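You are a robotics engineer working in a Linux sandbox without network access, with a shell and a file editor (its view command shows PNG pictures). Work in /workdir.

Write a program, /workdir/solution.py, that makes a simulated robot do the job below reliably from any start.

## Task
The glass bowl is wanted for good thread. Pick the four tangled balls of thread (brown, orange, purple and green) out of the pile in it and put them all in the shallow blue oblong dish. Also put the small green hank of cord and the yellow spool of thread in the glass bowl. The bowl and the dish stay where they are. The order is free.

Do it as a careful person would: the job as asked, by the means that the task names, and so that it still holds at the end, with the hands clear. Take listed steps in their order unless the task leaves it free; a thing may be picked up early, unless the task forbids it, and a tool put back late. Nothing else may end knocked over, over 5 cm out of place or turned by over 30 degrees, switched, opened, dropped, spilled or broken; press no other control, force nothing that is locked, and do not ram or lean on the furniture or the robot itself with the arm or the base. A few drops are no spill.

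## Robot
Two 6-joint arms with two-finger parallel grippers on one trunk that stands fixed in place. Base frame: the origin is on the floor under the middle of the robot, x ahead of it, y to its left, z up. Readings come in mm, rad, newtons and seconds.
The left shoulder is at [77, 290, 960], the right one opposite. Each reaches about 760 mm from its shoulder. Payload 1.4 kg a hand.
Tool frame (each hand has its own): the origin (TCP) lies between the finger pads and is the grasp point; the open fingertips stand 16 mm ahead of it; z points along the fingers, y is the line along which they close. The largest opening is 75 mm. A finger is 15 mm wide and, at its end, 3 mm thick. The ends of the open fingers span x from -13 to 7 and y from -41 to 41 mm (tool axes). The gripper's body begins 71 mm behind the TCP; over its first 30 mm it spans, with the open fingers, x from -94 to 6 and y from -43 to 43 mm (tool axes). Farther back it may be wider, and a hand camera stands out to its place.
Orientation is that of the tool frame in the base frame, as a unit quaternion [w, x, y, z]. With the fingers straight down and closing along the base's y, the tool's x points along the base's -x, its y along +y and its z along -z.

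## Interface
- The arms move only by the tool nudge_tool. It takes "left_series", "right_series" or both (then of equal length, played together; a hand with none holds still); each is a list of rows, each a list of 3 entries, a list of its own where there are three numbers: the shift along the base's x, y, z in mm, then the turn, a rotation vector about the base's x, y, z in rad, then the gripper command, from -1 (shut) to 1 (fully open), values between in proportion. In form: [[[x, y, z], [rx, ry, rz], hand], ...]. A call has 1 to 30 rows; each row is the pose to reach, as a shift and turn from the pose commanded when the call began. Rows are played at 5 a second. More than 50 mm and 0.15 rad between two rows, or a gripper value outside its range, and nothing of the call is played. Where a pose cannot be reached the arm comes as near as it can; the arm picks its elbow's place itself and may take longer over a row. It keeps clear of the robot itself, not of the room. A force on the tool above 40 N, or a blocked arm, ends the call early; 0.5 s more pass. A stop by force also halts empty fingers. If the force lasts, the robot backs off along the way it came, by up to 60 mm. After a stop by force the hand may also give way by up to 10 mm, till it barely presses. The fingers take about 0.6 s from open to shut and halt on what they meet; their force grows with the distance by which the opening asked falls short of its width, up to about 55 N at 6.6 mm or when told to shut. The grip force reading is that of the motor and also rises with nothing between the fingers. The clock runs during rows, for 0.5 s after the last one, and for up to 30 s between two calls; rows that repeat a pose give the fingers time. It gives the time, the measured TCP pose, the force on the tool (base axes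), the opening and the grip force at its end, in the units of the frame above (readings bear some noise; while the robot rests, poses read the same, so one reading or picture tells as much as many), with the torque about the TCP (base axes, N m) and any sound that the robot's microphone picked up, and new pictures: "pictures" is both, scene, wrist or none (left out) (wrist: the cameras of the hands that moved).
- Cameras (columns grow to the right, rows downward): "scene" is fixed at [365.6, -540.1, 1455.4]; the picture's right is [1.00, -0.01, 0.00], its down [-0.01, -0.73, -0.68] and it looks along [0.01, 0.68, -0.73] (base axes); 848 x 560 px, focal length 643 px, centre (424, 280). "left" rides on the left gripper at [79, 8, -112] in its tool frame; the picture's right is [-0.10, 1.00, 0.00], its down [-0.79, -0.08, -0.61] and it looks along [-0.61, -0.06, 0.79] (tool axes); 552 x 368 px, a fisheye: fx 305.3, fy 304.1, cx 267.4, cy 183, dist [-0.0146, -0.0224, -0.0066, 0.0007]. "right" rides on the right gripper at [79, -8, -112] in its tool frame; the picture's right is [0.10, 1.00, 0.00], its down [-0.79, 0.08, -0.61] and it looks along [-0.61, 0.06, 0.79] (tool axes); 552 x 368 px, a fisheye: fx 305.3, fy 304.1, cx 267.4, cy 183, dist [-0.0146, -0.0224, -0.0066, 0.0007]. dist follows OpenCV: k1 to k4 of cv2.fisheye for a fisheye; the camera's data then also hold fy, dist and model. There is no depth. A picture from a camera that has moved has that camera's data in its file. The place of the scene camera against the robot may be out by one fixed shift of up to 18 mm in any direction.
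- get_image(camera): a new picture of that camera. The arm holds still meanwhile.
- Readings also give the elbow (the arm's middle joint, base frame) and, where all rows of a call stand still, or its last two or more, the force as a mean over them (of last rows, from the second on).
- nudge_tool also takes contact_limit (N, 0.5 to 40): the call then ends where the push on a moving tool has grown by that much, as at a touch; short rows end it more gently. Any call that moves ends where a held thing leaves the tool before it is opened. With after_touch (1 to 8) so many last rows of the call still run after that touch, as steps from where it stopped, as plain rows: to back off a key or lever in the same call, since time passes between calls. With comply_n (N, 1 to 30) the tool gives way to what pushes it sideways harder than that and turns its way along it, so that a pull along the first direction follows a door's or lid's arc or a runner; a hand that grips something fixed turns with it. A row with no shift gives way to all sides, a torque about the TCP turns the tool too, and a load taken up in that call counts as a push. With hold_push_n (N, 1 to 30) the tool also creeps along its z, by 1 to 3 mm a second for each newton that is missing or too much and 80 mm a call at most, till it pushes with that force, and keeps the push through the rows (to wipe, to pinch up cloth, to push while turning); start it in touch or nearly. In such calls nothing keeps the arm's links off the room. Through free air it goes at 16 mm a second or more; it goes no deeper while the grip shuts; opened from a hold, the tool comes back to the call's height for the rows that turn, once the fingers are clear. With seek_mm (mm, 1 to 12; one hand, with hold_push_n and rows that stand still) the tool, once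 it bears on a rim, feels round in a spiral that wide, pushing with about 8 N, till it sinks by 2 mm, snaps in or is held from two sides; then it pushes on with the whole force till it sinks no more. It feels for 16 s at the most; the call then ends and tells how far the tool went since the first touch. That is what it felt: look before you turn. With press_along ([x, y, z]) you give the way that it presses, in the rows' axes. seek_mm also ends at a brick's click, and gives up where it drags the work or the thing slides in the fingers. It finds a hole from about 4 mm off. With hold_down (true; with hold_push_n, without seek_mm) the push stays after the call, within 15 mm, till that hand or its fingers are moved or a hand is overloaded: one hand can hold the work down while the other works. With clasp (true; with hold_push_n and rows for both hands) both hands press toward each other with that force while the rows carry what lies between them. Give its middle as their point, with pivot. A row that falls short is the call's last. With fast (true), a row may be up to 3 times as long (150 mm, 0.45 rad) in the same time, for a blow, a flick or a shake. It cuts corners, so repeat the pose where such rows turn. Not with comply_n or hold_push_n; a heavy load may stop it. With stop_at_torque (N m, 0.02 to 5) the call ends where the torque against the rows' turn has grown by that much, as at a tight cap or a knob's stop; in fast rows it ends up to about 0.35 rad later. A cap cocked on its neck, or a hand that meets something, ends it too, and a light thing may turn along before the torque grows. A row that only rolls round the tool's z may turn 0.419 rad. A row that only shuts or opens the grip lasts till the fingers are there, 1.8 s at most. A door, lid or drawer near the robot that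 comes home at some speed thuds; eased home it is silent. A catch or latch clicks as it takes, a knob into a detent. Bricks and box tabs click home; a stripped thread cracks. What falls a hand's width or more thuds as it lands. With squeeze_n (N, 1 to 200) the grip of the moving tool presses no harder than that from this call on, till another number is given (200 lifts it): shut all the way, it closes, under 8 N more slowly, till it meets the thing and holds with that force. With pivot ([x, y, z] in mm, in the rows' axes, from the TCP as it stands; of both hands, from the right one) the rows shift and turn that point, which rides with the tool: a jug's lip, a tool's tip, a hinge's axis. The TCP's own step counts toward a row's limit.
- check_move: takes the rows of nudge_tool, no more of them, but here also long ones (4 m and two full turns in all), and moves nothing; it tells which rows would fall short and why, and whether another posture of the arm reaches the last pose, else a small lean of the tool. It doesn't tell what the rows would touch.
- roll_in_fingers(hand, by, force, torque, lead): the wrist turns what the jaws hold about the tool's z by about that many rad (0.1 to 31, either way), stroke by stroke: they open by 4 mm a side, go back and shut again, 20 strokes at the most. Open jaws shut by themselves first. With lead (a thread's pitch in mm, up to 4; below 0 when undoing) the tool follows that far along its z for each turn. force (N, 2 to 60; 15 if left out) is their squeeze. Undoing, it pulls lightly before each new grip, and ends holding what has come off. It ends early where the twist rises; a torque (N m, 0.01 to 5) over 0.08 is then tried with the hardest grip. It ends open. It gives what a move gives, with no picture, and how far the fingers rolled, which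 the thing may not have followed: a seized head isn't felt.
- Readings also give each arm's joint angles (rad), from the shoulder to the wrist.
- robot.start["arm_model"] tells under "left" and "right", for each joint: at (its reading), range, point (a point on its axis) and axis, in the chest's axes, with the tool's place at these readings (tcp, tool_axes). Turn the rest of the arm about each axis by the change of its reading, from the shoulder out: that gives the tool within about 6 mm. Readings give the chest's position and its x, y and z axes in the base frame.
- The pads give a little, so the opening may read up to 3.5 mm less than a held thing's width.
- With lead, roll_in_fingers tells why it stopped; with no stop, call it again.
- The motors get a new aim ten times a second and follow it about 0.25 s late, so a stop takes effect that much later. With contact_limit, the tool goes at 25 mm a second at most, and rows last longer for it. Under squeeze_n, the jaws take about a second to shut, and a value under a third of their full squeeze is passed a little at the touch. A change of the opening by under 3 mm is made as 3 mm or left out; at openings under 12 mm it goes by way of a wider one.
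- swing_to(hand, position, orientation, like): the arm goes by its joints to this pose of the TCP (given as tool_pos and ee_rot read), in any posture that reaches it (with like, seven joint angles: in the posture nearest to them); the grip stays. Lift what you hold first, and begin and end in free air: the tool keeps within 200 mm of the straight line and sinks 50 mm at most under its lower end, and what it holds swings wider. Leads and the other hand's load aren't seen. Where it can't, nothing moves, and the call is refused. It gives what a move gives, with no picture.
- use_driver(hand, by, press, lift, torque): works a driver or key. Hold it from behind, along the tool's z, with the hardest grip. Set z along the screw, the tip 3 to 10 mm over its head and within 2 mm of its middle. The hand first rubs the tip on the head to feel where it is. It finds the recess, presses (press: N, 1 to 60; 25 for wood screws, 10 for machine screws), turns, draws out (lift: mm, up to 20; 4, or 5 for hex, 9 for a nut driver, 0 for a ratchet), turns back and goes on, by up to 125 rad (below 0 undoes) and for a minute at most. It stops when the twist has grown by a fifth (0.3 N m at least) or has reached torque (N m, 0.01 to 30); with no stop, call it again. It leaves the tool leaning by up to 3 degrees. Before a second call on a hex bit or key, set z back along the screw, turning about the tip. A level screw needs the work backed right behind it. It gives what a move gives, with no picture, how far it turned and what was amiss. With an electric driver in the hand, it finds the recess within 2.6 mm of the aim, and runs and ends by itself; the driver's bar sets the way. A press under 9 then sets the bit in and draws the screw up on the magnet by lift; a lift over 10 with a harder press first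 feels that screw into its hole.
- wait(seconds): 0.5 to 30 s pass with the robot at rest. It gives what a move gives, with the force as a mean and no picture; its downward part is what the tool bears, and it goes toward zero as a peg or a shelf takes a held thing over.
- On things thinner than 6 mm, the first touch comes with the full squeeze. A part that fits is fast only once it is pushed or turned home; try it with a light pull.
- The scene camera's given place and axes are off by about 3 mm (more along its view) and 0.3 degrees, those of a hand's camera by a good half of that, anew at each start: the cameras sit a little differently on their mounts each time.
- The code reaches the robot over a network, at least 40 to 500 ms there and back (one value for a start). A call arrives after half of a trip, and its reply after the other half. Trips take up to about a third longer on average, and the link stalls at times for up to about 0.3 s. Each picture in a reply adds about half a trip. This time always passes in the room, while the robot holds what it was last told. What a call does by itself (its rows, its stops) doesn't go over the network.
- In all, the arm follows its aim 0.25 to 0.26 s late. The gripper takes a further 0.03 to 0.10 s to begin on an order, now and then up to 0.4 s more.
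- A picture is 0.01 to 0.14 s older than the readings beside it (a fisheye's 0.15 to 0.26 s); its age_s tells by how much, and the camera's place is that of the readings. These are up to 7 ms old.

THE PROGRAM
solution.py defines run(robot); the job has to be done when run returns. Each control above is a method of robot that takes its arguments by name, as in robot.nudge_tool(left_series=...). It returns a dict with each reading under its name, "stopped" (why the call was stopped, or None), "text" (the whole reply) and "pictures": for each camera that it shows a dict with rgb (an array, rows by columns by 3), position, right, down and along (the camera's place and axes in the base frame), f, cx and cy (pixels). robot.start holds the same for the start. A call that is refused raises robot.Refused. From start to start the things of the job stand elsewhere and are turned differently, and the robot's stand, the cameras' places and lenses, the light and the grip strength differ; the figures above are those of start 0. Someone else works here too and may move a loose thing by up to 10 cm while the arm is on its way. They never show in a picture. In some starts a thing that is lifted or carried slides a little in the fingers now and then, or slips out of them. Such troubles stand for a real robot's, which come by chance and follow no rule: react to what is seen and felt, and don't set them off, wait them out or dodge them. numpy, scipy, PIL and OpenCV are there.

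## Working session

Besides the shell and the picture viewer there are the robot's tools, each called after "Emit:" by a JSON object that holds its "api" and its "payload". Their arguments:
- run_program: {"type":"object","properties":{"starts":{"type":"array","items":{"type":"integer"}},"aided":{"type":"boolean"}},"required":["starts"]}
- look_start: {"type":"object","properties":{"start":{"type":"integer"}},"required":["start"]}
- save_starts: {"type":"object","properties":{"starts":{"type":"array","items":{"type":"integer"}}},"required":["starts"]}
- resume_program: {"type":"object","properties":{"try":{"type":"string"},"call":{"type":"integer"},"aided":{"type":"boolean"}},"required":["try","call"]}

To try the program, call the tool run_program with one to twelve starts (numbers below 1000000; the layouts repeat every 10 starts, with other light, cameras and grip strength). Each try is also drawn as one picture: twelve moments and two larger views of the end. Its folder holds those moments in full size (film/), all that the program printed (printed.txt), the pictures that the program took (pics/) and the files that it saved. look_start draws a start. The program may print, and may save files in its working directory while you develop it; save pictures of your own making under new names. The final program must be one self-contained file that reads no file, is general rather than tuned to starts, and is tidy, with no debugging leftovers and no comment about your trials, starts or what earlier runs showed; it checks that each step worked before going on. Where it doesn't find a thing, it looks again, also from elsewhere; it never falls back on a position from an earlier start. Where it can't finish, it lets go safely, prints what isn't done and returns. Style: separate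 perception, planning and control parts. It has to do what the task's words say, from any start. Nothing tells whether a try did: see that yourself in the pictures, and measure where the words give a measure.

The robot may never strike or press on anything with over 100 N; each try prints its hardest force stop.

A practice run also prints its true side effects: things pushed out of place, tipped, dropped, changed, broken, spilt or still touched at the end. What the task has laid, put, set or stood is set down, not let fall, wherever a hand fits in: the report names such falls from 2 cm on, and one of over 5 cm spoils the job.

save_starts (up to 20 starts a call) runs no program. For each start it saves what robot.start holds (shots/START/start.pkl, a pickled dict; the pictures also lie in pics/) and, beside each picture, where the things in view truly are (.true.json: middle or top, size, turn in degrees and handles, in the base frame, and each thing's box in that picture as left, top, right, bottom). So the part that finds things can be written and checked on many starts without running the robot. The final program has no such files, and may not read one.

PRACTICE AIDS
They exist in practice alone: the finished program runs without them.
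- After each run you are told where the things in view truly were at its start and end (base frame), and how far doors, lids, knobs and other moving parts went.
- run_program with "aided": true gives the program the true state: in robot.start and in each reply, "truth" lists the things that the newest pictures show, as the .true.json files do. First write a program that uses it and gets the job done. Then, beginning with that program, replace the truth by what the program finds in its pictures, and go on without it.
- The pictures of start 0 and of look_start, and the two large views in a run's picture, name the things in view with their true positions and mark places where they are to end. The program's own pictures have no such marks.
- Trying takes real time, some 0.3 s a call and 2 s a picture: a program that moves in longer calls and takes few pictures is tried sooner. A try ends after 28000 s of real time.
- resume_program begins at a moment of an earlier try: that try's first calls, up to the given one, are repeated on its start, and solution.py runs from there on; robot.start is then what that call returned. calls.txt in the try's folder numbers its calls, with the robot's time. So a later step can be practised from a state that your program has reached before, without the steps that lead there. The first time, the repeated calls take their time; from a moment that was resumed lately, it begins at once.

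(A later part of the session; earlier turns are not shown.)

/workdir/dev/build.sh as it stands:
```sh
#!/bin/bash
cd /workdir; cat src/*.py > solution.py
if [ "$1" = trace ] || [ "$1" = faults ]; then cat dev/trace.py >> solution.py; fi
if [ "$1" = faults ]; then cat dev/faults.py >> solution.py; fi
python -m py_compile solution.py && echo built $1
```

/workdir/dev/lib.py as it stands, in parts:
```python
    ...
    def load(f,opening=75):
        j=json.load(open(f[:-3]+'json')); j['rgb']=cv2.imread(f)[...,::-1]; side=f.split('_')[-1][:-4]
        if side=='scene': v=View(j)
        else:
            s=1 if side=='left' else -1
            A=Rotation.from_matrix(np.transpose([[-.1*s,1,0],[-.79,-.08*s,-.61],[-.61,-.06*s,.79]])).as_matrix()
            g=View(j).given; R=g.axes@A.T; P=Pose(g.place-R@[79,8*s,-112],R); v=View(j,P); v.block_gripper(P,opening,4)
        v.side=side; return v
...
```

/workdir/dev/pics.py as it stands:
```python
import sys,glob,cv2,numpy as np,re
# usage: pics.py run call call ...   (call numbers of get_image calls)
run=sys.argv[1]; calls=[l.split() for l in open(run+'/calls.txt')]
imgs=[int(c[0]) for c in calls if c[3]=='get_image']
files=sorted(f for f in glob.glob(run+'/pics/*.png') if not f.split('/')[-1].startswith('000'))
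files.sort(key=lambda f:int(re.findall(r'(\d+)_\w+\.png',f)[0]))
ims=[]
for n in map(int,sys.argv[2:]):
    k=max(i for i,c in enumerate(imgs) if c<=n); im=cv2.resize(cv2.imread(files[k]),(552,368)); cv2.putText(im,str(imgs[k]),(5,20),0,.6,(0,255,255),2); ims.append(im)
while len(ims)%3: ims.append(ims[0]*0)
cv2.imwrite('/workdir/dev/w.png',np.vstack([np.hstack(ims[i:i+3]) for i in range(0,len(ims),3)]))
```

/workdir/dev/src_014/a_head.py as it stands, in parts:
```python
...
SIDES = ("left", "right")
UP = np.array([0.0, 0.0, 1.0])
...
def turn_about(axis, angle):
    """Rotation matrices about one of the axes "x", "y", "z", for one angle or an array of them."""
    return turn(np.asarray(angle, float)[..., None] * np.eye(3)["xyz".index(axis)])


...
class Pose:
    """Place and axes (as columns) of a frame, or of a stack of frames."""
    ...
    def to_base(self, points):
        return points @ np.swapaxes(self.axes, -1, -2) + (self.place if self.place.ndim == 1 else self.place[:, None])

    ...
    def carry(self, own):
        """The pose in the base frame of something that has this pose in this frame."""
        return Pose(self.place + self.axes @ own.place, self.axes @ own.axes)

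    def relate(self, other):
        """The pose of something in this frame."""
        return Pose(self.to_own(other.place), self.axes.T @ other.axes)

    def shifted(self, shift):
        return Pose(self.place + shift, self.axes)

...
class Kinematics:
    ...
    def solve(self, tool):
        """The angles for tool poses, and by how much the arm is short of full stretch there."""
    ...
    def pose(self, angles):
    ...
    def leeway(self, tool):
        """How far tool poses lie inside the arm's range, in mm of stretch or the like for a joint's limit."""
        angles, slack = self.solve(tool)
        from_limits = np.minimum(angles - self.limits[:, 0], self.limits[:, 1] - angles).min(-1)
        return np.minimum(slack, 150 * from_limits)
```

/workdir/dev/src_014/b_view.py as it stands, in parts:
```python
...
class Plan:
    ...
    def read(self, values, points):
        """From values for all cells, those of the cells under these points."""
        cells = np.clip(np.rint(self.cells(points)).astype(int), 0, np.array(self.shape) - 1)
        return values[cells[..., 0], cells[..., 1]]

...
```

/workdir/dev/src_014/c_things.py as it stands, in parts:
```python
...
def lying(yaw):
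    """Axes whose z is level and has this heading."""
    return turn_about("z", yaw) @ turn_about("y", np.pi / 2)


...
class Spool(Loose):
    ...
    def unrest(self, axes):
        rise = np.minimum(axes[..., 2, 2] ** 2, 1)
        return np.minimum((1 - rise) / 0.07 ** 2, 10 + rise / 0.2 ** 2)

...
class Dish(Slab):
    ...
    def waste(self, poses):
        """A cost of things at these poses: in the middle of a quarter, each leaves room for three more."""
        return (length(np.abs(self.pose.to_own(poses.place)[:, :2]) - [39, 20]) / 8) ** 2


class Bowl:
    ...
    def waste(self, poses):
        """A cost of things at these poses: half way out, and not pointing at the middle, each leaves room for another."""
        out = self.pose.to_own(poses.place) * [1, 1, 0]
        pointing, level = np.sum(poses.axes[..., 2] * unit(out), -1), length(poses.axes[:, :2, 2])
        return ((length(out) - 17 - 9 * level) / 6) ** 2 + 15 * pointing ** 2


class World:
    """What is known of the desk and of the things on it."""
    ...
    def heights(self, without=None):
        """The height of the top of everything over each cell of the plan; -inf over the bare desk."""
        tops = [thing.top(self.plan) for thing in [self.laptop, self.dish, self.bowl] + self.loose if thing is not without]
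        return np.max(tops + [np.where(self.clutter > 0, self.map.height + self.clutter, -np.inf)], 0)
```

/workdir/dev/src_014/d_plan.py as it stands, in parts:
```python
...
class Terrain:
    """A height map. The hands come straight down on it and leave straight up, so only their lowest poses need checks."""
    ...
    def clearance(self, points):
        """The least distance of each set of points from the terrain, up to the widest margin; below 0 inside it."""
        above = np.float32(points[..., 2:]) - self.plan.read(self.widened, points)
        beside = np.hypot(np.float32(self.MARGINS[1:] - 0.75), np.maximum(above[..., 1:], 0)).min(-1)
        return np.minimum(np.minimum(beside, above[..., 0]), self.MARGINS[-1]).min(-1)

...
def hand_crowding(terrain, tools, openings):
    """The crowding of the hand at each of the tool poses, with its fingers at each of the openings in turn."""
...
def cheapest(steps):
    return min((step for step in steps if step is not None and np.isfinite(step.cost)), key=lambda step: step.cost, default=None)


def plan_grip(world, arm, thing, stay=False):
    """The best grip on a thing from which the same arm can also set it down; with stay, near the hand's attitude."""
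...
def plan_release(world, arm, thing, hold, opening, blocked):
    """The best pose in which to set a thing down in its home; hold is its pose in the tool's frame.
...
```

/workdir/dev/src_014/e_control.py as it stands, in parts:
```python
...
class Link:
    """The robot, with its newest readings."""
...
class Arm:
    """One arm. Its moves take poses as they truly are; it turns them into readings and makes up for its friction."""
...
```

```bash
cd /workdir && awk '$1>550 && $1<582' runs/015_start63/trace.txt | grep -v register | cut -c1-180; awk '$1>553 && $1<563 || $1>622 && $1<636' runs/015_start67/trace.txt | grep -v register | cut -c1-180; python dev/pics.py runs/015_start63 225 232 240 248 253 289
```

```text
 550.8 #225   follow spool True [1.5 0.4 0. ] 0.44/0.71 err[ 5.6  0.6 -2.1]
 550.8 #225 GRIP spool right cost 17.0 op 42 at [485.4  87.  764.5] tilt 30 slope 0 roll -25 lee 41 in tool [-4.  -0.  10.8]
 554.5 #226   move right z44 miss [1.8 0.9 5.6] turn 0.7 F [-0.6  0.8  1.9] op 41.6
 554.5 #227   follow spool True [1.2 0.2 0. ] 0.84/0.71 err[ 6.8  0.8 -2.1]
 557.1 #228   move right z19 miss [-1.4 -0.8 -1.9] turn 0.4 F [-1.5 -0.8  2. ] op 41.6
 559.5 #229   fingers 0.0 -> 27.3 force 15.8 shift [0.2 1.5 0. ]
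 559.5 #229 release spool right cost 27.9 op 42 at [551.1 -22.5 788.6] tilt 18 slope -18 roll 104 lee 36
 562.2 #230   move right z100 miss [-3.3 -2.7 -9.9] turn 1.1 F [ 0.2 -0.9 -2.3] op 27.3
 563.6 #231   move right z100 miss [0.4 0.4 3.3] turn 0.3 F [ 2.1  1.  -3. ] op 27.3
 569.7 #234   hold spool [-5.7 -0.   9.6] -> (array([-6.1, -0. ,  8.1]), 'turn', array([ 0. , -2.2,  0. ]), '0.81/0.53')
 569.7 #234   follow bowl True [ 2.4 -2.4  0. ] err[  2.7  -2.4 -26. ]
 569.7 #234   follow hank True [ 0.2 -0.5  0. ] 0.90/0.88 err[ 1.1 -0.7  0.7]
 569.7 #234 release spool right cost 30.5 op 42 at [559.  -20.  787.1] tilt 12 slope -12 roll 115 lee 8
 573.5 #235   move right z58 miss [ 0.4 -0.   3.8] turn 0.6 F [-0.1 -0.5  0.6] op 27.3
 575.3 #236   move right z42 miss [ 0.8  2.1 11.8] turn 0.7 F [-6.2 -4.1  4.2] op 27.3
 575.3 #236 SETBACK the right hand did not get to its place
 575.3 #236 release spool right cost 40.6 op 48 at [553.5 -15.1 786.6] tilt 18 slope -18 roll 104 lee 38
 577.4 #237   move right z87 miss [ -3.6  -3.9 -19.4] turn 1.3 F [-0.3  0.7 -3. ] op 27.3
 579.0 #238   move right z87 miss [1.3 1.1 3.7] turn 0.6 F [ 0.4  0.7 -1.8] op 27.3
 581.2 #241   hold spool [-6.1 -0.   8.1] -> (array([-4.8, -0.1,  7.2]), 'turn', array([ 0. , -0.5,  0. ]), '0.85/0.53')
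 581.2 #241   follow bowl True [ 0.5 -0.2  0. ] err[  3.2  -2.6 -26. ]
 581.2 #241   follow hank True [1.7 1.  0. ] 0.85/0.85 err[ 0.8 -0.7  0.7]
 581.2 #241 release spool right cost 41.1 op 48 at [558.4 -19.4 786.1] tilt 12 slope -12 roll 115 lee 8
 554.1 #202   follow hank True [-0.2 -0.4  0. ] 0.86/0.81 err[4.9 2.  1. ]
 554.1 #202   follow laptop True [-2.8  0.4  0. ] 
 554.1 #202 GRIP hank left cost 28.9 op 50 at [637.9 183.3 760.1] tilt 30 slope 0 roll -28 lee 23 in tool [-3. -0. 10.]
 559.4 #203   move left z44 miss [-0.2 -0.4 -0.7] turn 0.6 F [-0.5  0.   2.4] op 51.0
 559.4 #204   follow hank True [ 0.5 -0.2  0. ] 0.83/0.80 err[5.4 1.9 1. ]
 562.5 #205   move left z19 miss [ 0.2 -1.1 18.3] turn 0.7 F [-6.9  1.2  7. ] op 51.0
 562.5 #205 SETBACK the left hand did not get to its place
 622.6 #225   follow hank True [-0.2 -0.   0. ] 0.93/0.88 err[4.7 2.1 0.7]
 622.6 #225   follow laptop False [0. 0. 0.] 
 622.6 #225 GRIP hank left cost 34.7 op 60 at [643.7 180.8 762.8] tilt 30 slope 0 roll 113 lee 13 in tool [-3.  0. 10.]
 622.6 #225 DRAG None
 627.7 #226   move left z47 miss [ 0.3 -1.3  0.9] turn 0.7 F [-5.7  0.4  1.1] op 60.0
 627.7 #227   follow hank True [-0.2  0.6  0. ] 0.95/0.91 err[4.5 2.7 0.7]
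 630.8 #228   move left z22 miss [1.7 0.3 0.6] turn 0.4 F [-7.4 -0.3  1.4] op 60.0
 632.9 #229   fingers 0.0 -> 48.5 force 10.4 shift [2.7 0.2 2.7]
 634.9 #230   fingers 60.0 -> 59.5 force 0.1 shift [ 0.  -0.3 -0.1]
 634.9 #230 SETBACK the fingers did not get a proper grip on the hank
```

View /workdir/dev/w.png

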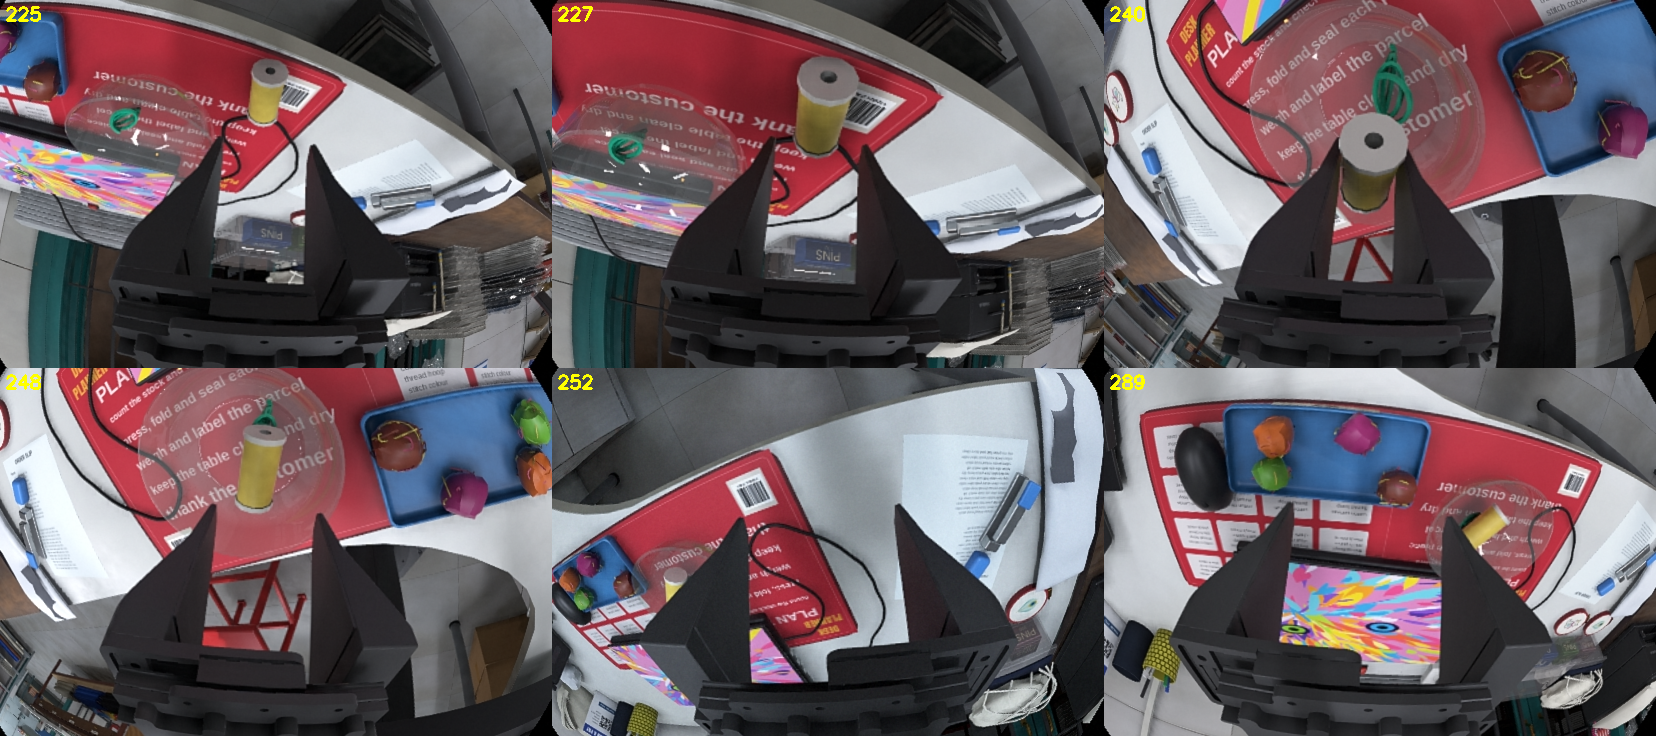

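```bash
cd /workdir && cat dev/lib.py | head -30; cat > dev/t38.py <<'E'
exec(open('/workdir/dev/lib.py').read())
st=pickle.load(open('shots/3/start.pkl','rb'))
class R: start=st
Lk=Link(R); arms={s:Arm(Lk,s) for s in SIDES}
class M: height=745.3
W=World(); W.map=M
W.bowl.pose=Pose(np.array([567.,-2,745.3]),np.eye(3)); W.dish.pose=Pose(np.array([518.,-189,745.3]),turn_about('z',np.pi/2)); W.laptop.pose=Pose(np.array([776.,-125,745.3]),turn_about('z',np.pi/2))
W.hank.pose=Pose(np.array([574.4,-21.1,767]),lying(np.radians(-20)))
def d(s):
    a,_=s.arm.kinematics.solve(s.tool)
    return '%s %5.1f op%2.0f tilt%2.0f slope%3.0f roll%4.0f lee%3.0f'%(s.arm.side[0],s.cost,s.opening,np.degrees(np.arccos(-s.tool.axes[2,2])),np.degrees(np.arcsin(s.tool.axes[2,1])),np.degrees(a[5]),s.arm.leeway(s.tool))
for yaw in range(0,180,30):
    W.spool.pose=Pose(np.array([487.,92,759]),lying(np.radians(yaw)))
    g=cheapest([plan_grip(W,a,W.spool) for a in arms.values()]); hold=g.tool.relate(W.spool.pose)
    r=plan_release(W,g.arm,W.spool,hold,41,[]); p=r.tool.carry(hold); T=Terrain(W,W.heights(without=W.spool))
    print(yaw,d(g),'|',d(r),p.place-W.bowl.pose.place,p.axes[:,2],'waste %.1f hand %.1f outline %.1f'%(W.bowl.waste(p[None])[0],hand_crowding(T,r.tool[None],[41])[0],T.clearance(p.shifted(6*UP).to_base(W.spool.surface))))
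E
python dev/t38.py
```

```text
import pickle,sys,time,glob,os; sys.path.insert(0,'/workdir/dev')
for f in sorted(glob.glob('/workdir/src/*.py')): exec(compile(open(f).read(),f,'exec'))
from kin import quat_R
np.set_printoptions(precision=1,suppress=True,linewidth=200)
RUNS=sorted(glob.glob('/workdir/runs/00[45]_start*'))
def truth_of(log):
    T={}
    for n,kw,r in log[::-1]:
        for t in r.get('truth',[]):
            if t['name']=='thread tangle':
                T.setdefault('balls',{})[tuple(t['centre'])]=1
            else: T[t['name']]=t
    B=np.array(list(T['balls'])); b=np.array(T['glass bowl']['centre'])
    for c,o in(('brown',(1,4,30)),('orange',(0,-24,0)),('purple',(21,12,0)),('green',(-21,12,0))): T[c]={'centre':B[length(B-b-o).argmin()]}
    return T
def load_survey(run):
    log=pickle.load(open(run+'/log.pkl','rb')); views=[]; rd=dict(log[0][2])
    for n,kw,r in log[1:]:
        rd.update(r)
        if n!='get_image': continue
        s=kw['camera']
        if s=='scene': v=View(r['pictures'][s])
        else:
            P=Pose(np.array(rd[s+'_tool_pos']),quat_R(rd[s+'_ee_rot'])); v=View(r['pictures'][s],P); v.block_gripper(P,rd[s+'_opening'],4)
        v.side=s; views.append(v)
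    M=DeskMap(views[0],740.); ok=[M.register(v,pose_spread(12,3.5)) for v in views[1:]]
    M.extend([v for v,o in zip(views[1:],ok) if o])
    late=[v for v,o in zip(views[1:],ok) if not o]
    ok=[o or M.register(v,pose_spread(12,3.5)) for v,o in zip(views[1:],ok)]
    if late: M.extend([v for v,o in zip(views[1:],ok) if o])
0 l   8.7 op55 tilt30 slope  0 roll  26 lee138 | l  31.8 op41 tilt18 slope-18 roll 107 lee 28 [-13.4  13.4  33.1] [ 0.3  0.8 -0.5] waste 3.0 hand 7.3 outline 6.2
30 l   8.8 op55 tilt30 slope  0 roll  58 lee106 | l  31.8 op41 tilt18 slope-18 roll 107 lee 28 [-13.4  13.4  33.1] [ 0.3  0.8 -0.5] waste 3.0 hand 7.3 outline 6.2
60 l   9.1 op45 tilt30 slope  0 roll-102 lee 43 | l  31.8 op41 tilt18 slope-18 roll 107 lee 28 [-13.4  13.4  33.1] [-0.3 -0.8  0.5] waste 3.0 hand 7.3 outline 6.2
90 l   8.7 op55 tilt30 slope  0 roll -67 lee 94 | l  31.8 op41 tilt18 slope-18 roll 107 lee 28 [-13.4  13.4  33.1] [-0.3 -0.8  0.5] waste 3.0 hand 7.3 outline 6.2
120 l   8.7 op55 tilt30 slope  0 roll -34 lee132 | l  31.8 op41 tilt18 slope-18 roll 107 lee 28 [-13.4  13.4  33.1] [-0.3 -0.8  0.5] waste 3.0 hand 7.3 outline 6.2
150 l   8.7 op55 tilt30 slope  0 roll  -4 lee148 | l  31.8 op41 tilt18 slope-18 roll 107 lee 28 [-13.4  13.4  33.1] [-0.3 -0.8  0.5] waste 3.0 hand 7.3 outline 6.2
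```

```bash
cd /workdir && sed -i 's|10 + rise / 0.2 \*\* 2|10 + rise / 0.1 ** 2|' src/c_things.py && python dev/t38.py | head -3; sed -i 's/574.4,-21.1,767\]),lying(np.radians(-20))/587,-2,767]),lying(np.radians(80))/' dev/t38.py; python dev/t38.py | head -3
```

```text
0 l   8.7 op55 tilt30 slope  0 roll  26 lee138 | l  41.9 op41 tilt29 slope-18 roll  60 lee 50 [ 0. 24. 25.] [ 0.9  0.5 -0.1] waste 3.3 hand 16.1 outline 2.8
30 l   8.8 op55 tilt30 slope  0 roll  58 lee106 | l  41.9 op41 tilt29 slope-18 roll  60 lee 50 [ 0. 24. 25.] [ 0.9  0.5 -0.1] waste 3.3 hand 16.1 outline 2.8
60 l   9.1 op45 tilt30 slope  0 roll-102 lee 43 | l  41.9 op41 tilt29 slope-18 roll  60 lee 50 [ 0. 24. 25.] [-0.9 -0.5  0.1] waste 3.3 hand 16.1 outline 2.8
0 l   8.7 op55 tilt30 slope  0 roll  26 lee138 | l  33.4 op41 tilt23 slope 18 roll-100 lee 39 [-22.2   9.2  28. ] [-0.6 -0.8 -0.2] waste 0.8 hand 9.6 outline 5.4
30 l   8.8 op55 tilt30 slope  0 roll  58 lee106 | l  33.4 op41 tilt23 slope 18 roll-100 lee 39 [-22.2   9.2  28. ] [-0.6 -0.8 -0.2] waste 0.8 hand 9.6 outline 5.4
60 l   9.1 op45 tilt30 slope  0 roll-102 lee 43 | l  33.4 op41 tilt23 slope 18 roll-100 lee 39 [-22.2   9.2  28. ] [0.6 0.8 0.2] waste 0.8 hand 9.6 outline 5.4
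```

```bash
cd /workdir && sed -i 's|10 + rise / 0.1 \*\* 2|10 + rise / 0.2 ** 2|' src/c_things.py && cat > dev/t39.py <<'E'
exec(open('/workdir/dev/lib.py').read())
st=pickle.load(open('shots/3/start.pkl','rb'))
class R: start=st
Lk=Link(R); arms={s:Arm(Lk,s) for s in SIDES}
class M: height=742.
def d(s):
    if s is None: return 'NONE'
    a,_=s.arm.kinematics.solve(s.tool)
    return '%s%4.0f t%2.0f l%3.0f'%(s.arm.side[0],s.cost,np.degrees(np.arccos(-s.tool.axes[2,2])),s.arm.leeway(s.tool))
bx,by=map(float,sys.argv[1:3])
W=World(); W.map=M; B=np.array([bx,by,742.])
W.bowl.pose=Pose(B,np.eye(3)); W.dish.pose=Pose(B+[-50,-189,0],turn_about('z',np.pi/2)); W.laptop.pose=Pose(B+[209,-125,0],turn_about('z',np.pi/2))
W.spool.pose=Pose(B+[-85,120,27.5],np.eye(3))
print('stand',bx,by)
for off in((130,75),(160,75),(130,190),(60,190),(-50,190)):
    row=[]
    for yaw in (0,45,90,135):
        W.hank.pose=Pose(B+[*off,11],lying(np.radians(yaw)))
        g=cheapest([plan_grip(W,a,W.hank) for a in arms.values()]); s=d(g)
        if g:
            r=plan_release(W,g.arm,W.hank,g.tool.relate(W.hank.pose),40,[]); s+=' >'+d(r)
        row.append(s.ljust(29))
    print(off,' | '.join(row))
row=[]
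for off in((0,-24),(21,12),(-21,12)):
    W.balls[0].pose=Pose(B+[*off,25],np.eye(3)); g=cheapest([plan_grip(W,a,W.balls[0]) for a in arms.values()])
    row.append(d(g)+' >'+(d(plan_release(W,g.arm,g.thing,g.tool.relate(g.thing.pose),50,[])) if g else ''))
print('balls',row)
E
for s in "570 0" "570 -50" "620 50" "470 100" "520 150"; do timeout 500 python dev/t39.py $s > "dev/o39_${s// /_}.txt" 2>&1 & done; wait; cat dev/o39_*
```

```text
stand 470.0 100.0
(130, 75) l  24 t23 l 42 >l   5 t16 l102 | l  21 t12 l 25 >l   4 t10 l 59 | l  12 t10 l 28 >l   4 t 6 l 50 | l  17 t23 l 30 >l   5 t15 l 97
(160, 75) l  26 t31 l 45 >l   6 t15 l108 | l  29 t25 l 22 >l   7 t15 l 74 | l  18 t12 l 15 >l   4 t10 l 63 | l  18 t38 l 51 >l   6 t23 l115
(130, 190) l  10 t23 l 51 >l   8 t16 l102 | l  10 t23 l 37 >l   7 t 8 l 39 | l  10 t 6 l 20 >l   4 t 6 l 43 | l  10 t23 l 38 >l   7 t15 l105
(60, 190) l   6 t 8 l 56 >l   6 t10 l 72 | l   6 t 0 l 38 >l   5 t 6 l 50 | l   5 t 0 l 63 >l   5 t 6 l 52 | l   6 t 0 l 36 >l   5 t 6 l 52
(-50, 190) l   5 t 0 l128 >l   5 t 6 l 52 | l   6 t 0 l134 >l   5 t 6 l 50 | l   5 t 0 l 86 >l   5 t 6 l 52 | l   6 t 0 l133 >l   5 t 6 l 52
balls ['l   3 t15 l 77 >l   4 t23 l 84', 'l   4 t15 l 77 >l   4 t23 l 84', 'l   4 t 0 l 60 >l   4 t23 l 84']
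stand 520.0 150.0
(130, 75) l  31 t31 l 33 >l   5 t15 l 67 | l  31 t23 l 17 >l   7 t15 l 58 | l  22 t31 l 19 >l   6 t10 l 27 | l  20 t45 l 52 >l   7 t31 l148
(160, 75) l  29 t38 l 31 >l   6 t23 l104 | l  36 t35 l 18 >l  12 t 8 l 34 | l  32 t23 l 19 >l   5 t10 l 48 | l  21 t45 l 38 >l   6 t31 l143
(130, 190) l  12 t30 l 33 >l   6 t15 l 79 | l  13 t30 l 24 >l   6 t15 l 68 | l  21 t23 l  4 >l   6 t10 l 33 | l  14 t38 l 29 >l   6 t23 l107
(60, 190) l   8 t15 l 37 >l   7 t 8 l 47 | l   8 t15 l 33 >l   7 t10 l 50 | l   8 t 8 l 27 >l   6 t 6 l 46 | l   8 t15 l 30 >l   6 t 8 l 47
(-50, 190) l   5 t 0 l 82 >l   6 t 6 l 54 | l   6 t 0 l 92 >l   6 t 6 l 40 | l   5 t 0 l103 >l   6 t 6 l 54 | l   6 t 0 l 98 >l   6 t 6 l 46
balls ['l   4 t15 l 49 >l   4 t23 l 85', 'l   4 t23 l 71 >l   4 t23 l 85', 'l   5 t 8 l 64 >l   4 t23 l 85']
stand 570.0 -50.0
(130, 75) NONE                          | NONE                          | NONE                          | NONE                         
(160, 75) NONE                          | NONE                          | NONE                          | NONE                         
(130, 190) l  16 t45 l 20 >l   9 t38 l 34 | l  27 t45 l 20 >l   9 t38 l 20 | l  32 t45 l 19 >l   7 t45 l 42 | l  18 t45 l 19 >l   9 t38 l 30
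(60, 190) l  14 t38 l 59 >l   9 t38 l 34 | l  18 t45 l 19 >l  10 t38 l 37 | l  18 t45 l 25 >l   9 t38 l 30 | l  14 t38 l 53 >l   9 t38 l 31
(-50, 190) l  14 t38 l161 >l   9 t38 l 34 | l  14 t38 l 81 >l   9 t38 l 31 | l  14 t38 l 78 >l   9 t38 l 34 | l  14 t38 l160 >l   9 t38 l 31
balls ['r   7 t23 l 34 >r   3 t 8 l 84', 'r   5 t30 l 29 >r   3 t 8 l 84', 'r   7 t23 l 39 >r   2 t 8 l 84']
stand 570.0 0.0
(130, 75) l  58 t48 l 19 >l   9 t38 l 61 | l  66 t48 l 15 >l   7 t38 l 46 | l  47 t48 l 15 >l   9 t30 l 26 | l  40 t48 l 17 >l  10 t38 l 46
(160, 75) NONE                          | NONE                          | NONE                          | NONE                         
(130, 190) l  15 t45 l 33 >l   9 t38 l 61 | l  21 t45 l 15 >l   8 t38 l 52 | l  29 t45 l 14 >l   6 t38 l 43 | l  17 t45 l 26 >l   8 t31 l 32
(60, 190) l  12 t30 l 43 >l   8 t31 l 33 | l  15 t30 l 21 >l   7 t30 l 29 | l  19 t38 l 31 >l   7 t30 l 21 | l  13 t30 l 33 >l   7 t31 l 33
(-50, 190) l  13 t30 l149 >l   8 t31 l 33 | l  12 t30 l112 >l   8 t31 l 30 | l  12 t30 l 76 >l   7 t31 l 33 | l  12 t30 l141 >l   7 t31 l 33
balls ['r  10 t31 l 36 >r   3 t 8 l 78', 'r   6 t38 l 36 >r   3 t 8 l 78', 'r  11 t31 l 42 >r   2 t 8 l 78']
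stand 620.0 50.0
(130, 75) NONE                          | NONE                          | NONE                          | NONE                         
(160, 75) NONE                          | NONE                          | NONE                          | NONE                         
(130, 190) NONE                          | NONE                          | NONE                          | NONE                         
(60, 190) l  14 t38 l 32 >l   9 t38 l 36 | l  21 t38 l 27 >l  10 t38 l 26 | l  27 t45 l 34 >l   7 t38 l 22 | l  15 t45 l 34 >l   9 t38 l 37
(-50, 190) l  13 t38 l141 >l   9 t38 l 36 | l  13 t38 l 82 >l   9 t38 l 37 | l  14 t38 l 23 >l   9 t38 l 36 | l  13 t38 l121 >l   9 t38 l 37
balls ['l  17 t45 l 33 >l   9 t46 l 52', 'l  15 t45 l 29 >l  13 t46 l 53', 'l  15 t30 l 32 >l  13 t46 l 53']
```

```bash
cd /workdir && sed -n 1,60p src/a_head.py; cat src/b_view.py src/c_colour.py
```

```text
"""Clear the thread tangles from the glass bowl into the blue dish, then put the hank and the spool in the bowl.

Perception  registers every hand picture against the print on the desk, which gives the hand's true pose,
            and fits the known shapes of the things to the colours in several pictures.
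Planning    searches hand poses that an arm can reach and that keep clear of a height map of the desk.
Control     moves the soft arms, grips and lets go.
The job     ties these together and checks each step before it goes on.

Lengths are in mm and angles in rad, in the base frame unless a name says otherwise.
"""
from dataclasses import dataclass, field, replace
from functools import lru_cache

import cv2
import numpy as np
from scipy import linalg, ndimage, optimize, sparse
from scipy.sparse.linalg import spsolve
from scipy.spatial import ConvexHull
from scipy.spatial.transform import Rotation

SIDES = ("left", "right")
UP = np.array([0.0, 0.0, 1.0])
USUAL_DESK_HEIGHT = 740.0  # a first guess; the survey measures it


# ----------------------------------------------------------------------------------------------------------------------
# Geometry
# ----------------------------------------------------------------------------------------------------------------------

def turn(rotation_vector):
    vectors = np.asarray(rotation_vector, float)
    return Rotation.from_rotvec(vectors.reshape(-1, 3)).as_matrix().reshape(vectors.shape + (3,))


def turn_vector(matrix):
    return Rotation.from_matrix(matrix.reshape(-1, 3, 3)).as_rotvec().reshape(matrix.shape[:-1])


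def turn_about(axis, angle):
    """Rotation matrices about one of the axes "x", "y", "z", for one angle or an array of them."""
    return turn(np.asarray(angle, float)[..., None] * np.eye(3)["xyz".index(axis)])


def unit(vector):
    return vector / np.maximum(np.linalg.norm(vector, axis=-1, keepdims=True), 1e-12)


def length(vector):
    return np.linalg.norm(vector, axis=-1)


def grid(*axes):
    """All combinations of the given values, one to a row."""
    return np.stack(np.meshgrid(*axes, indexing="ij"), -1).reshape(-1, len(axes)).astype(float)


def spread(reach, step):
    """Values from -reach to reach, zero among them."""
    count = int(round(reach / step))
    return np.arange(-count, count + 1) * float(step)


# ----------------------------------------------------------------------------------------------------------------------
# Perception: pictures, and where they were taken from
# ----------------------------------------------------------------------------------------------------------------------

class View:
    """A picture with its lens and its camera's pose. A hand's picture also has the tool's pose as it was read."""

    def __init__(self, picture, tool=None):
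        self.rgb = np.ascontiguousarray(picture["rgb"])
        self.grey = self.rgb.astype(np.float32) @ np.float32([0.15, 0.55, 0.30])
        self.focal = np.array([picture["f"], picture.get("fy", picture["f"])], float)
        self.middle = np.array([picture["cx"], picture["cy"]], float)
        self.fisheye = np.array(picture["dist"], float) if picture.get("model") == "fisheye" else None
        axes = Rotation.from_matrix(np.transpose([picture["right"], picture["down"], picture["along"]])).as_matrix()
        self.given = Pose(np.array(picture["position"], float), axes)
        self.tool = tool
        self.free = np.ones(self.grey.shape, np.float32)  # 0 where the robot is in the way
        self.correct(np.zeros(6))

    def correct(self, error):
        self.error = np.array(error, float)
        self.pose = self.pose_with(self.error)

    def pose_with(self, error):
        return self.given.corrected(error, None if self.tool is None else self.tool.place)

    def _bent(self, angle):
        square = angle * angle
        k = self.fisheye
        return 1 + square * (k[0] + square * (k[1] + square * (k[2] + square * k[3])))

    def project(self, points, error=None):
        own = (self.pose if error is None else self.pose_with(error)).to_own(points)
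        if self.fisheye is None:
            return own[..., :2] / np.maximum(own[..., 2:], 1e-3) * self.focal + self.middle
        off_axis = np.hypot(own[..., 0], own[..., 1]) + 1e-9
        angle = np.minimum(np.arctan2(off_axis, own[..., 2]), 1.35)
        return own[..., :2] * (angle * self._bent(angle) / off_axis)[..., None] * self.focal + self.middle

    def rays(self, pixels):
        flat = (np.asarray(pixels, float) - self.middle) / self.focal
        radius = length(flat) + 1e-12
        angle = np.arctan(radius)
        if self.fisheye is not None:
            for _ in range(10):
                angle = np.minimum(radius / self._bent(angle), 1.35)
        own = np.concatenate([flat * (np.sin(angle) / radius)[..., None], np.cos(angle)[..., None]], -1)
        return own @ self.pose.axes.T

    def at_height(self, pixels, height):
        rays = self.rays(pixels)
        return self.pose.place + rays * ((height - self.pose.place[2]) / np.minimum(rays[..., 2], -1e-3))[..., None]

    def sample(self, image, points):
        """The values of an image of this view at the places of points; zero outside it."""
        return sample_pixels(image, self.project(points))

    def sees(self, points, margin=0.0):
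        """Whether the level squares about these points are in plain view."""
        corners = points[:, None] + margin * grid([-1, 0, 1], [-1, 0, 1], [0])
        return self.sample(self.free, corners).min(-1) > 0.99

    def coarseness(self, points):
        """The mm of a level surface that one pixel covers at these points."""
        away = points - self.pose.place
        return length(away) / self.focal[0] / np.sqrt(np.maximum(-unit(away)[..., 2], 1e-3))

    def block(self, points, margin_px):
        """Mark the convex hull of these points as hidden by the robot."""
        if self.pose.to_own(points)[:, 2].min() > 5:
            pixels = np.clip(self.project(points), -4000, 4000).astype(np.int32)
            hull = cv2.convexHull(pixels)
            cv2.fillConvexPoly(self.free, hull, 0)
            cv2.polylines(self.free, [hull], True, 0, 2 * margin_px)

    def block_gripper(self, tool, opening, margin_px):
        for upper, lower in zip(FINGER_CUTS[1:, 0], FINGER_CUTS[:-1, 0]):
            for finger in finger_points(opening, np.array([upper, lower])):
                self.block(tool.to_base(finger), margin_px)
        for side in (-1, 1):
            self.block(tool.to_base(grid([-94, 12], [0, side * (opening / 2 + 26)], [-80, -62])), margin_px)
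        self.block(tool.to_base(BODY_CORNERS), 3 * margin_px)

    def block_link(self, one_end, other_end, radius):
        around = radius * unit(grid([-1, 0, 1], [-1, 0, 1], [-1, 0, 1]))
        self.block(np.vstack([one_end + around, other_end + around]), 3)


def sample_pixels(image, pixels):
    flat = pixels.reshape(-1, 2).astype(np.float32)
    padded = np.zeros((len(flat) // 1024 + 1, 1024, 2), np.float32)
    padded.reshape(-1, 2)[:len(flat)] = flat
    values = cv2.remap(image, padded, None, cv2.INTER_LINEAR)
    return values.reshape((-1,) + image.shape[2:])[:len(flat)].reshape(pixels.shape[:-1] + image.shape[2:])


class Plan:
    """A level grid over the desk; its rows run along x and its columns along y."""

    def __init__(self, low, high, step):
        self.low, self.step = np.array(low, float), float(step)
        self.xy = np.stack(np.meshgrid(*(np.arange(a, b, step) for a, b in zip(low, high)), indexing="ij"), -1)
        self.shape = self.xy.shape[:2]

    @classmethod
    def of_desk(cls, step):
        return cls((320.0, -440.0), (840.0, 480.0), step)

    @classmethod
    def around(cls, place, reach, step):
        return cls(np.array(place[:2]) - reach, np.array(place[:2]) + reach + step / 2, step)

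    def points(self, height):
        return np.concatenate([self.xy, np.full(self.shape + (1,), height)], -1)

    def cells(self, points):
        return (points[..., :2] - self.low) / self.step

    def read(self, values, points):
        """From values for all cells, those of the cells under these points."""
        cells = np.clip(np.rint(self.cells(points)).astype(int), 0, np.array(self.shape) - 1)
        return values[cells[..., 0], cells[..., 1]]

    def places(self, cells):
        return self.low + self.step * np.asarray(cells, float)


def hue_saturation_value(rgb):
    """Hue in degrees; saturation and value from 0 to 1."""
    return np.moveaxis(cv2.cvtColor(rgb.astype(np.float32) / 255, cv2.COLOR_RGB2HSV), -1, 0)


def level_patches(view, centres, half, step):
    """Squares of a picture, redrawn as if seen from straight above."""
    offsets = step * np.arange(-half, half + 1)
    points = centres[:, None] + grid(offsets, offsets, [0])
    patches = view.sample(view.grey, points).reshape(len(centres), len(offsets), len(offsets))
    return ndimage.gaussian_filter(patches, (0, 0.8, 0.8))


def match_patches(view, points, sources, half, search, step, least_likeness=0.65):
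    """Find in a view the level patches that other views show at these points: (which points, their pixels)."""
    templates = np.zeros((len(points), 2 * half + 1, 2 * half + 1), np.float32)
    for source in set(sources):
        own = sources == source
        templates[own] = level_patches(source, points[own], half, step)
    found, shifts = [], []
    for index, window in enumerate(level_patches(view, points, half + search, step)):
        likeness = cv2.matchTemplate(window, templates[index], cv2.TM_CCOEFF_NORMED)
        i, j = np.unravel_index(np.argmax(likeness), likeness.shape)
        if likeness[i, j] >= least_likeness and 0 < i < 2 * search and 0 < j < 2 * search:
            lines = np.array([likeness[i - 1:i + 2, j], likeness[i, j - 1:j + 2]])
            fraction = 0.5 * (lines[:, 0] - lines[:, 2]) / np.minimum(lines @ [1, -2, 1], -1e-6)
            found.append(index)
            shifts.append([*(step * (np.array([i, j]) - search + fraction)), 0.0])
    found = np.array(found, int)
    return found, view.project(points[found] + np.reshape(shifts, (-1, 3)))


def pixel_slopes(view, points):
    """How the pixels of points change with the six parts of the view's error."""
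    steps = np.diag([0.1, 0.1, 0.1, 1e-4, 1e-4, 1e-4])
    here = view.project(points)
    return np.stack([(view.project(points, view.error + step) - here) / step.sum() for step in steps], -1)


def pose_spread(shift, degrees):
    return np.array([shift] * 3 + [np.radians(degrees)] * 3)


class DeskMap:
    """Marks of the print on the desk, each with its place and the picture that shows it best.

    The readings of a hand are off by some degrees. A picture that is registered against these marks tells its
    camera's true pose, and with it the hand's.
    """
    FEWEST_MARKS = 10

    def __init__(self, scene, height):
        self.height = height
        self.scene = scene
        self.points = self._corners(scene, 12.0, self._on_mat(scene))
        self.sources = np.full(len(self.points), scene)
        self.on_mat = np.ones(len(self.points), bool)

    def _on_mat(self, view):
        """Where the plan of the desk shows the red mat with its white print, and nothing of another colour."""
        hue, saturation, value = hue_saturation_value(view.sample(view.rgb, Plan.of_desk(1.5).points(self.height)))
        red = ((hue > 336) | (hue < 10)) & (saturation > 0.27)
        other = (hue > 16) & (hue < 330) & (saturation > 0.35) & (value > 0.24)
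        return (ndimage.uniform_filter(1.0 * red, 25) > 0.12) & (ndimage.uniform_filter(1.0 * other, 25) < 0.04)

    def _corners(self, view, spacing, allowed=True):
        plan = Plan.of_desk(1.5)
        points = plan.points(self.height)
        free = ndimage.minimum_filter(view.sample(view.free, points), 19) > 0.99
        mask = (free & allowed & (view.coarseness(points) < 2.6)).astype(np.uint8)
        grey = cv2.GaussianBlur(view.sample(view.grey, points), (0, 0), 1.0)
        corners = cv2.goodFeaturesToTrack(grey, 300, 0.01, spacing / plan.step, mask=mask, blockSize=11)
        cells = np.zeros((0, 2)) if corners is None else corners[:, 0, ::-1]
        return np.column_stack([plan.places(cells), np.full(len(cells), self.height)])

    def _match(self, view, half, search, step, most):
        usable = np.flatnonzero(view.sees(self.points, 8.0) & (view.coarseness(self.points) < 3.0) & (self.sources != view))
        usable = usable[np.argsort(view.coarseness(self.points[usable]))[:most]]
        if len(usable) == 0:
            return usable, np.zeros((0, 2))
        found, pixels = match_patches(view, self.points[usable], self.sources[usable], half, search, step)
        return usable[found], pixels

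    def register(self, view, doubt):
        """Correct a view's error, whose present value is a guess with this much doubt. Tells whether that worked."""
        guess = view.error.copy()
        widest = int(doubt[0] + 330 * doubt[3])
        passes = ((10, widest, 2.0, 3.0), (10, 5, 1.5, 1.5), (11, 3, 1.0, 1.0))  # half a patch, search, mm, pixels
        for number, (half, search, step, tolerance) in enumerate(passes):
            marks, pixels = self._match(view, half, search, step, 260)
            if len(marks) < self.FEWEST_MARKS:
                view.correct(guess)
                return False
            points = self.points[marks]
            first = view.error if number else self._consensus(view, points, pixels, doubt)
            fit = optimize.least_squares(
                lambda error: np.append((view.project(points, error) - pixels) / tolerance, (error - guess) / doubt / 2),
                first, loss="cauchy", x_scale=doubt)
            view.correct(fit.x)
        agreeing = np.sum(length(view.project(points) - pixels) < 1.5)
        if agreeing < max(self.FEWEST_MARKS, 0.4 * len(marks)) or np.abs((view.error - guess) / doubt).max() > 5:
            view.correct(guess)
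            return False
        return True

    @staticmethod
    def _consensus(view, points, pixels, doubt):
        """The error that most matches agree on, tried from many threes of them."""
        slopes, misses = pixel_slopes(view, points) * doubt, pixels - view.project(points)
        threes = np.random.default_rng(0).integers(len(points), size=(800, 3))
        a, b = slopes[threes].reshape(-1, 6, 6) / 2, misses[threes].reshape(-1, 6, 1) / 2
        trials = np.linalg.solve(a.transpose(0, 2, 1) @ a + np.eye(6), a.transpose(0, 2, 1) @ b)[..., 0]
        left = length(np.einsum("nij,tj->tni", slopes, trials) - misses)
        support = np.exp(-0.5 * (left / 4) ** 2).sum(1) - 0.2 * np.sum(trials ** 2, 1)
        return view.error + doubt * trials[np.argmax(support)]

    def extend(self, hand_views):
        """Add the marks that registered hand views show at any height, and adjust all views and marks together."""
        views = [self.scene] + hand_views
        for view in hand_views:
            self._add_marks(view, [other for other in views if other is not view])
        for _ in range(2):
            sightings = [self._sightings(view) for view in views]
            self._adjust(views, sightings)
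        self._keep_best(views, sightings)

    def _add_marks(self, view, others):
        fresh = self._corners(view, 14.0)
        if len(fresh) == 0:
            return
        pixels = view.project(fresh)
        heights = self.height + np.arange(-4.0, 45.0)
        ladders = view.at_height(pixels[:, None], heights[None])
        votes = np.zeros(ladders.shape[:2])
        for other in others:
            middle = ladders[:, len(heights) // 3]
            usable = np.flatnonzero(other.sees(middle, 8.0) & (length(other.pose.place - view.pose.place) > 60))
            if len(usable):
                found, seen = match_patches(other, middle[usable], np.full(len(usable), view), 8, 14, 2.0, 0.75)
                misses = length(other.project(ladders[usable[found]]) - seen[:, None])
                votes[usable[found]] += np.exp(-0.5 * (misses / 1.5) ** 2)
        points = ladders[np.arange(len(fresh)), votes.argmax(1)][votes.max(1) > 0.75]
        points = points[length(points[:, None] - self.points).min(1, initial=np.inf) > 9]
        self.points = np.vstack([self.points, points])
        self.sources = np.append(self.sources, np.full(len(points), view))
        self.on_mat = np.append(self.on_mat, np.zeros(len(points), bool))

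    def _sightings(self, view):
        marks, pixels = self._match(view, 10, 4, 1.2, len(self.points))
        own = np.flatnonzero(self.sources == view)
        return np.append(marks, own), np.vstack([pixels, view.project(self.points[own])])

    def _adjust(self, views, sightings):
        """Robust least squares over the views' errors, the marks' places and the mat's height."""
        count = len(self.points)
        first_mark, size = 6 * len(views), 6 * len(views) + 3 * count + 1
        doubt = np.concatenate([pose_spread(10, 0.3) if view.tool is None else pose_spread(6, 5) for view in views])
        mat = np.flatnonzero(self.on_mat)
        for _ in range(8):
            blocks = [(np.arange(first_mark)[:, None], 1 / doubt[:, None],
                       -np.concatenate([view.error for view in views]) / doubt)]
            for number, (view, (marks, pixels)) in enumerate(zip(views, sightings)):
                points = self.points[marks]
                misses, slopes = pixels - view.project(points), pixel_slopes(view, points)
                weight = 1 / np.sqrt(0.5 ** 2 + length(misses) ** 2 / 2)
                columns = np.hstack([np.tile(6 * number + np.arange(6), (len(marks), 1)),
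                                     first_mark + 3 * marks[:, None] + np.arange(3)])
                slopes = np.concatenate([slopes, -slopes[..., :3]], -1) * weight[:, None, None]
                blocks.append((np.repeat(columns, 2, 0), slopes.reshape(-1, 9), (misses * weight[:, None]).ravel()))
            off_mat = self.height - self.points[mat, 2]
            weight = 1 / np.sqrt(1.0 + off_mat ** 2)
            blocks.append((np.column_stack([first_mark + 3 * mat + 2, np.full(len(mat), size - 1)]),
                           weight[:, None] * [1, -1], weight * off_mat))
            matrix = sparse.vstack([
                sparse.csr_matrix((values.ravel(), columns.ravel(), columns.shape[1] * np.arange(len(columns) + 1)),
                                  (len(columns), size)) for columns, values, _ in blocks])
            change = spsolve((matrix.T @ matrix + 1e-3 * sparse.identity(size)).tocsc(),
                             matrix.T @ np.concatenate([block[2] for block in blocks]))
            for number, view in enumerate(views):
                view.correct(view.error + change[6 * number:6 * number + 6])
            self.points = self.points + change[first_mark:-1].reshape(-1, 3)
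            self.height += change[-1]

    def _keep_best(self, views, sightings):
        """Drop the marks that the views disagree on; take each of the others from its sharpest view."""
        good, bad = np.zeros((2, len(self.points)), int)
        finest = np.full(len(self.points), np.inf)
        for view, (marks, pixels) in zip(views, sightings):
            fits = length(view.project(self.points[marks]) - pixels) < 1.0
            good[marks[fits]] += 1
            bad[marks[~fits]] += 1
            marks = marks[fits & view.sees(self.points[marks], 14.0)]
            coarseness = view.coarseness(self.points[marks])
            finer = coarseness < finest[marks]
            self.sources[marks[finer]], finest[marks[finer]] = view, coarseness[finer]
        keep = (good >= 2 + bad) & np.isfinite(finest)
        self.points, self.sources, self.on_mat = self.points[keep], self.sources[keep], self.on_mat[keep]


class HandError:
    """Learns from registered pictures how far a hand truly is from its reading, posture by posture.

    It is a Gaussian process: offsets of the joints, a fixed offset of the whole arm, and a smooth remainder.
    """
    SMOOTH_OVER = np.array([0.5, 0.3, 0.4, 0.5, 0.5, 1.2])

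    def __init__(self, kinematics):
        self.kinematics = kinematics
        self.angles, self.errors = np.zeros((0, 6)), np.zeros((0, 6))

    def learn(self, tool, error):
        self.angles = np.vstack([self.angles, self.kinematics.solve(tool)[0]])[-30:]
        self.errors = np.vstack([self.errors, error])[-30:]

    def at(self, tool):
        if len(self.angles) == 0:
            return np.zeros(6)
        angles = np.vstack([self.angles, self.kinematics.solve(tool)[0]])
        here, moved = self.kinematics.pose(angles), self.kinematics.pose(angles[:, None] + 1e-3 * np.eye(6))
        turns = turn_vector(moved.axes @ here.axes[:, None].swapaxes(-1, -2))
        slopes = np.concatenate([moved.place - here.place[:, None], turns], -1).swapaxes(1, 2).reshape(-1, 6) / 1e-3
        closeness = np.exp(-0.5 * length((angles[:, None] - angles) / self.SMOOTH_OVER) ** 2)
        covariance = (np.radians(1.0) ** 2 * slopes @ slopes.T
                      + np.kron(np.ones_like(closeness), np.diag(pose_spread(15, 4) ** 2))
                      + np.kron(closeness, np.diag(pose_spread(3, 0.6) ** 2))
                      + np.kron(np.eye(len(angles)), np.diag(pose_spread(0.8, 0.25) ** 2)))
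        return covariance[-6:, :-6] @ np.linalg.solve(covariance[:-6, :-6], self.errors.ravel())


# ----------------------------------------------------------------------------------------------------------------------
# Perception: colours
# ----------------------------------------------------------------------------------------------------------------------

# For each colour: its range of hue (degrees), of saturation and of value, each with the width of its soft edge.
COLOURS = {
    "brown": ((3.5, 19, 4), (0.32, 0.68, 0.10), (0.10, 0.60, 0.10)),
    "orange": ((14.5, 25, 3), (0.63, 1.1, 0.10), (0.25, 1.1, 0.10)),
    "purple": ((312, 343, 5), (0.40, 1.1, 0.10), (0.10, 0.76, 0.10)),
    "green": ((72, 118, 8), (0.38, 1.1, 0.12), (0.12, 0.86, 0.10)),
    "teal": ((132, 170, 8), (0.26, 1.1, 0.12), (0.14, 0.88, 0.08)),
    "yellow": ((24.5, 49, 3), (0.38, 1.1, 0.12), (0.22, 0.90, 0.10)),
    "blue": ((199, 219, 5), (0.30, 1.1, 0.10), (0.22, 1.1, 0.10)),
    "gaudy": ((25, 342, 5), (0.17, 1.1, 0.08), (0.48, 1.1, 0.10)),
    "white": ((-200, 200, 1), (-1, 0.20, 0.10), (0.45, 1.1, 0.15)),
    "murky": ((-200, 200, 1), (-1, 0.30, 0.10), (-1, 0.42, 0.10)),
    "black": ((-200, 200, 1), (-1, 0.55, 0.20), (-1, 0.27, 0.08)),
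}


@lru_cache(maxsize=32)
def colour_map(view, *colours):
    """How much each pixel of a view is of any of these colours, from 0 to 1."""
    hue, saturation, value = colour_channels(view)
    result = np.zeros(hue.shape, np.float32)
    for colour in colours:
        middle = sum(COLOURS[colour][0][:2]) / 2
        channels = (hue - 360 * np.rint((hue - middle) / 360), saturation, value)
        shares = [np.clip(np.minimum(channel - low, high - channel) / edge + 0.5, 0, 1)
                  for channel, (low, high, edge) in zip(channels, COLOURS[colour])]
        result = np.maximum(result, shares[0] * shares[1] * shares[2])
    return result


@lru_cache(maxsize=8)
def colour_channels(view):
    return np.ascontiguousarray(hue_saturation_value(cv2.GaussianBlur(white_balanced(view.rgb), (0, 0), 0.7)))


def white_balanced(rgb):
    _, saturation, value = hue_saturation_value(rgb)
    neutral = rgb[(saturation < 0.16) & (value > 0.45) & (value < 0.96)]
    white = np.median(neutral, 0) if len(neutral) > 500 else np.ones(3)
    return (rgb * (white.mean() / white)).astype(np.float32)
```

```bash
cd /workdir && dev/build.sh && awk 'length>120 {print FILENAME": "FNR": "length}' src/*.py; python -m pyflakes solution.py 2>&1 | head; python - <<'E'
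import re
s=open('/workdir/solution.py').read()
names=set(re.findall(r'^\s*(?:def|class) (\w+)',s,re.M))|set(re.findall(r'\b([A-Z][A-Z_]{2,})\b',s))
print([n for n in names if len(re.findall(r'\b%s\b'%n,s))<2])
E
```

```text
built
src/a_head.py: 117: 122
src/b_view.py: 206: 124
src/b_view.py: 226: 121
src/c_things.py: 115: 121
src/c_things.py: 186: 122
src/c_things.py: 213: 123
src/c_things.py: 307: 130
src/c_things.py: 361: 121
src/c_things.py: 411: 122
src/c_things.py: 462: 126
src/c_things.py: 498: 123
src/d_plan.py: 20: 121
src/d_plan.py: 25: 125
src/d_plan.py: 61: 123
src/d_plan.py: 90: 129
src/d_plan.py: 126: 124
src/d_plan.py: 129: 121
src/d_plan.py: 132: 122
src/d_plan.py: 142: 122
src/e_control.py: 144: 124
src/f_job.py: 120: 124
src/f_job.py: 161: 124
src/f_job.py: 278: 124
python3.13: No module named pyflakes
['TM_CCOEFF_NORMED', '__getitem__', 'MORPH_OPEN', 'BORDER_CONSTANT']
```

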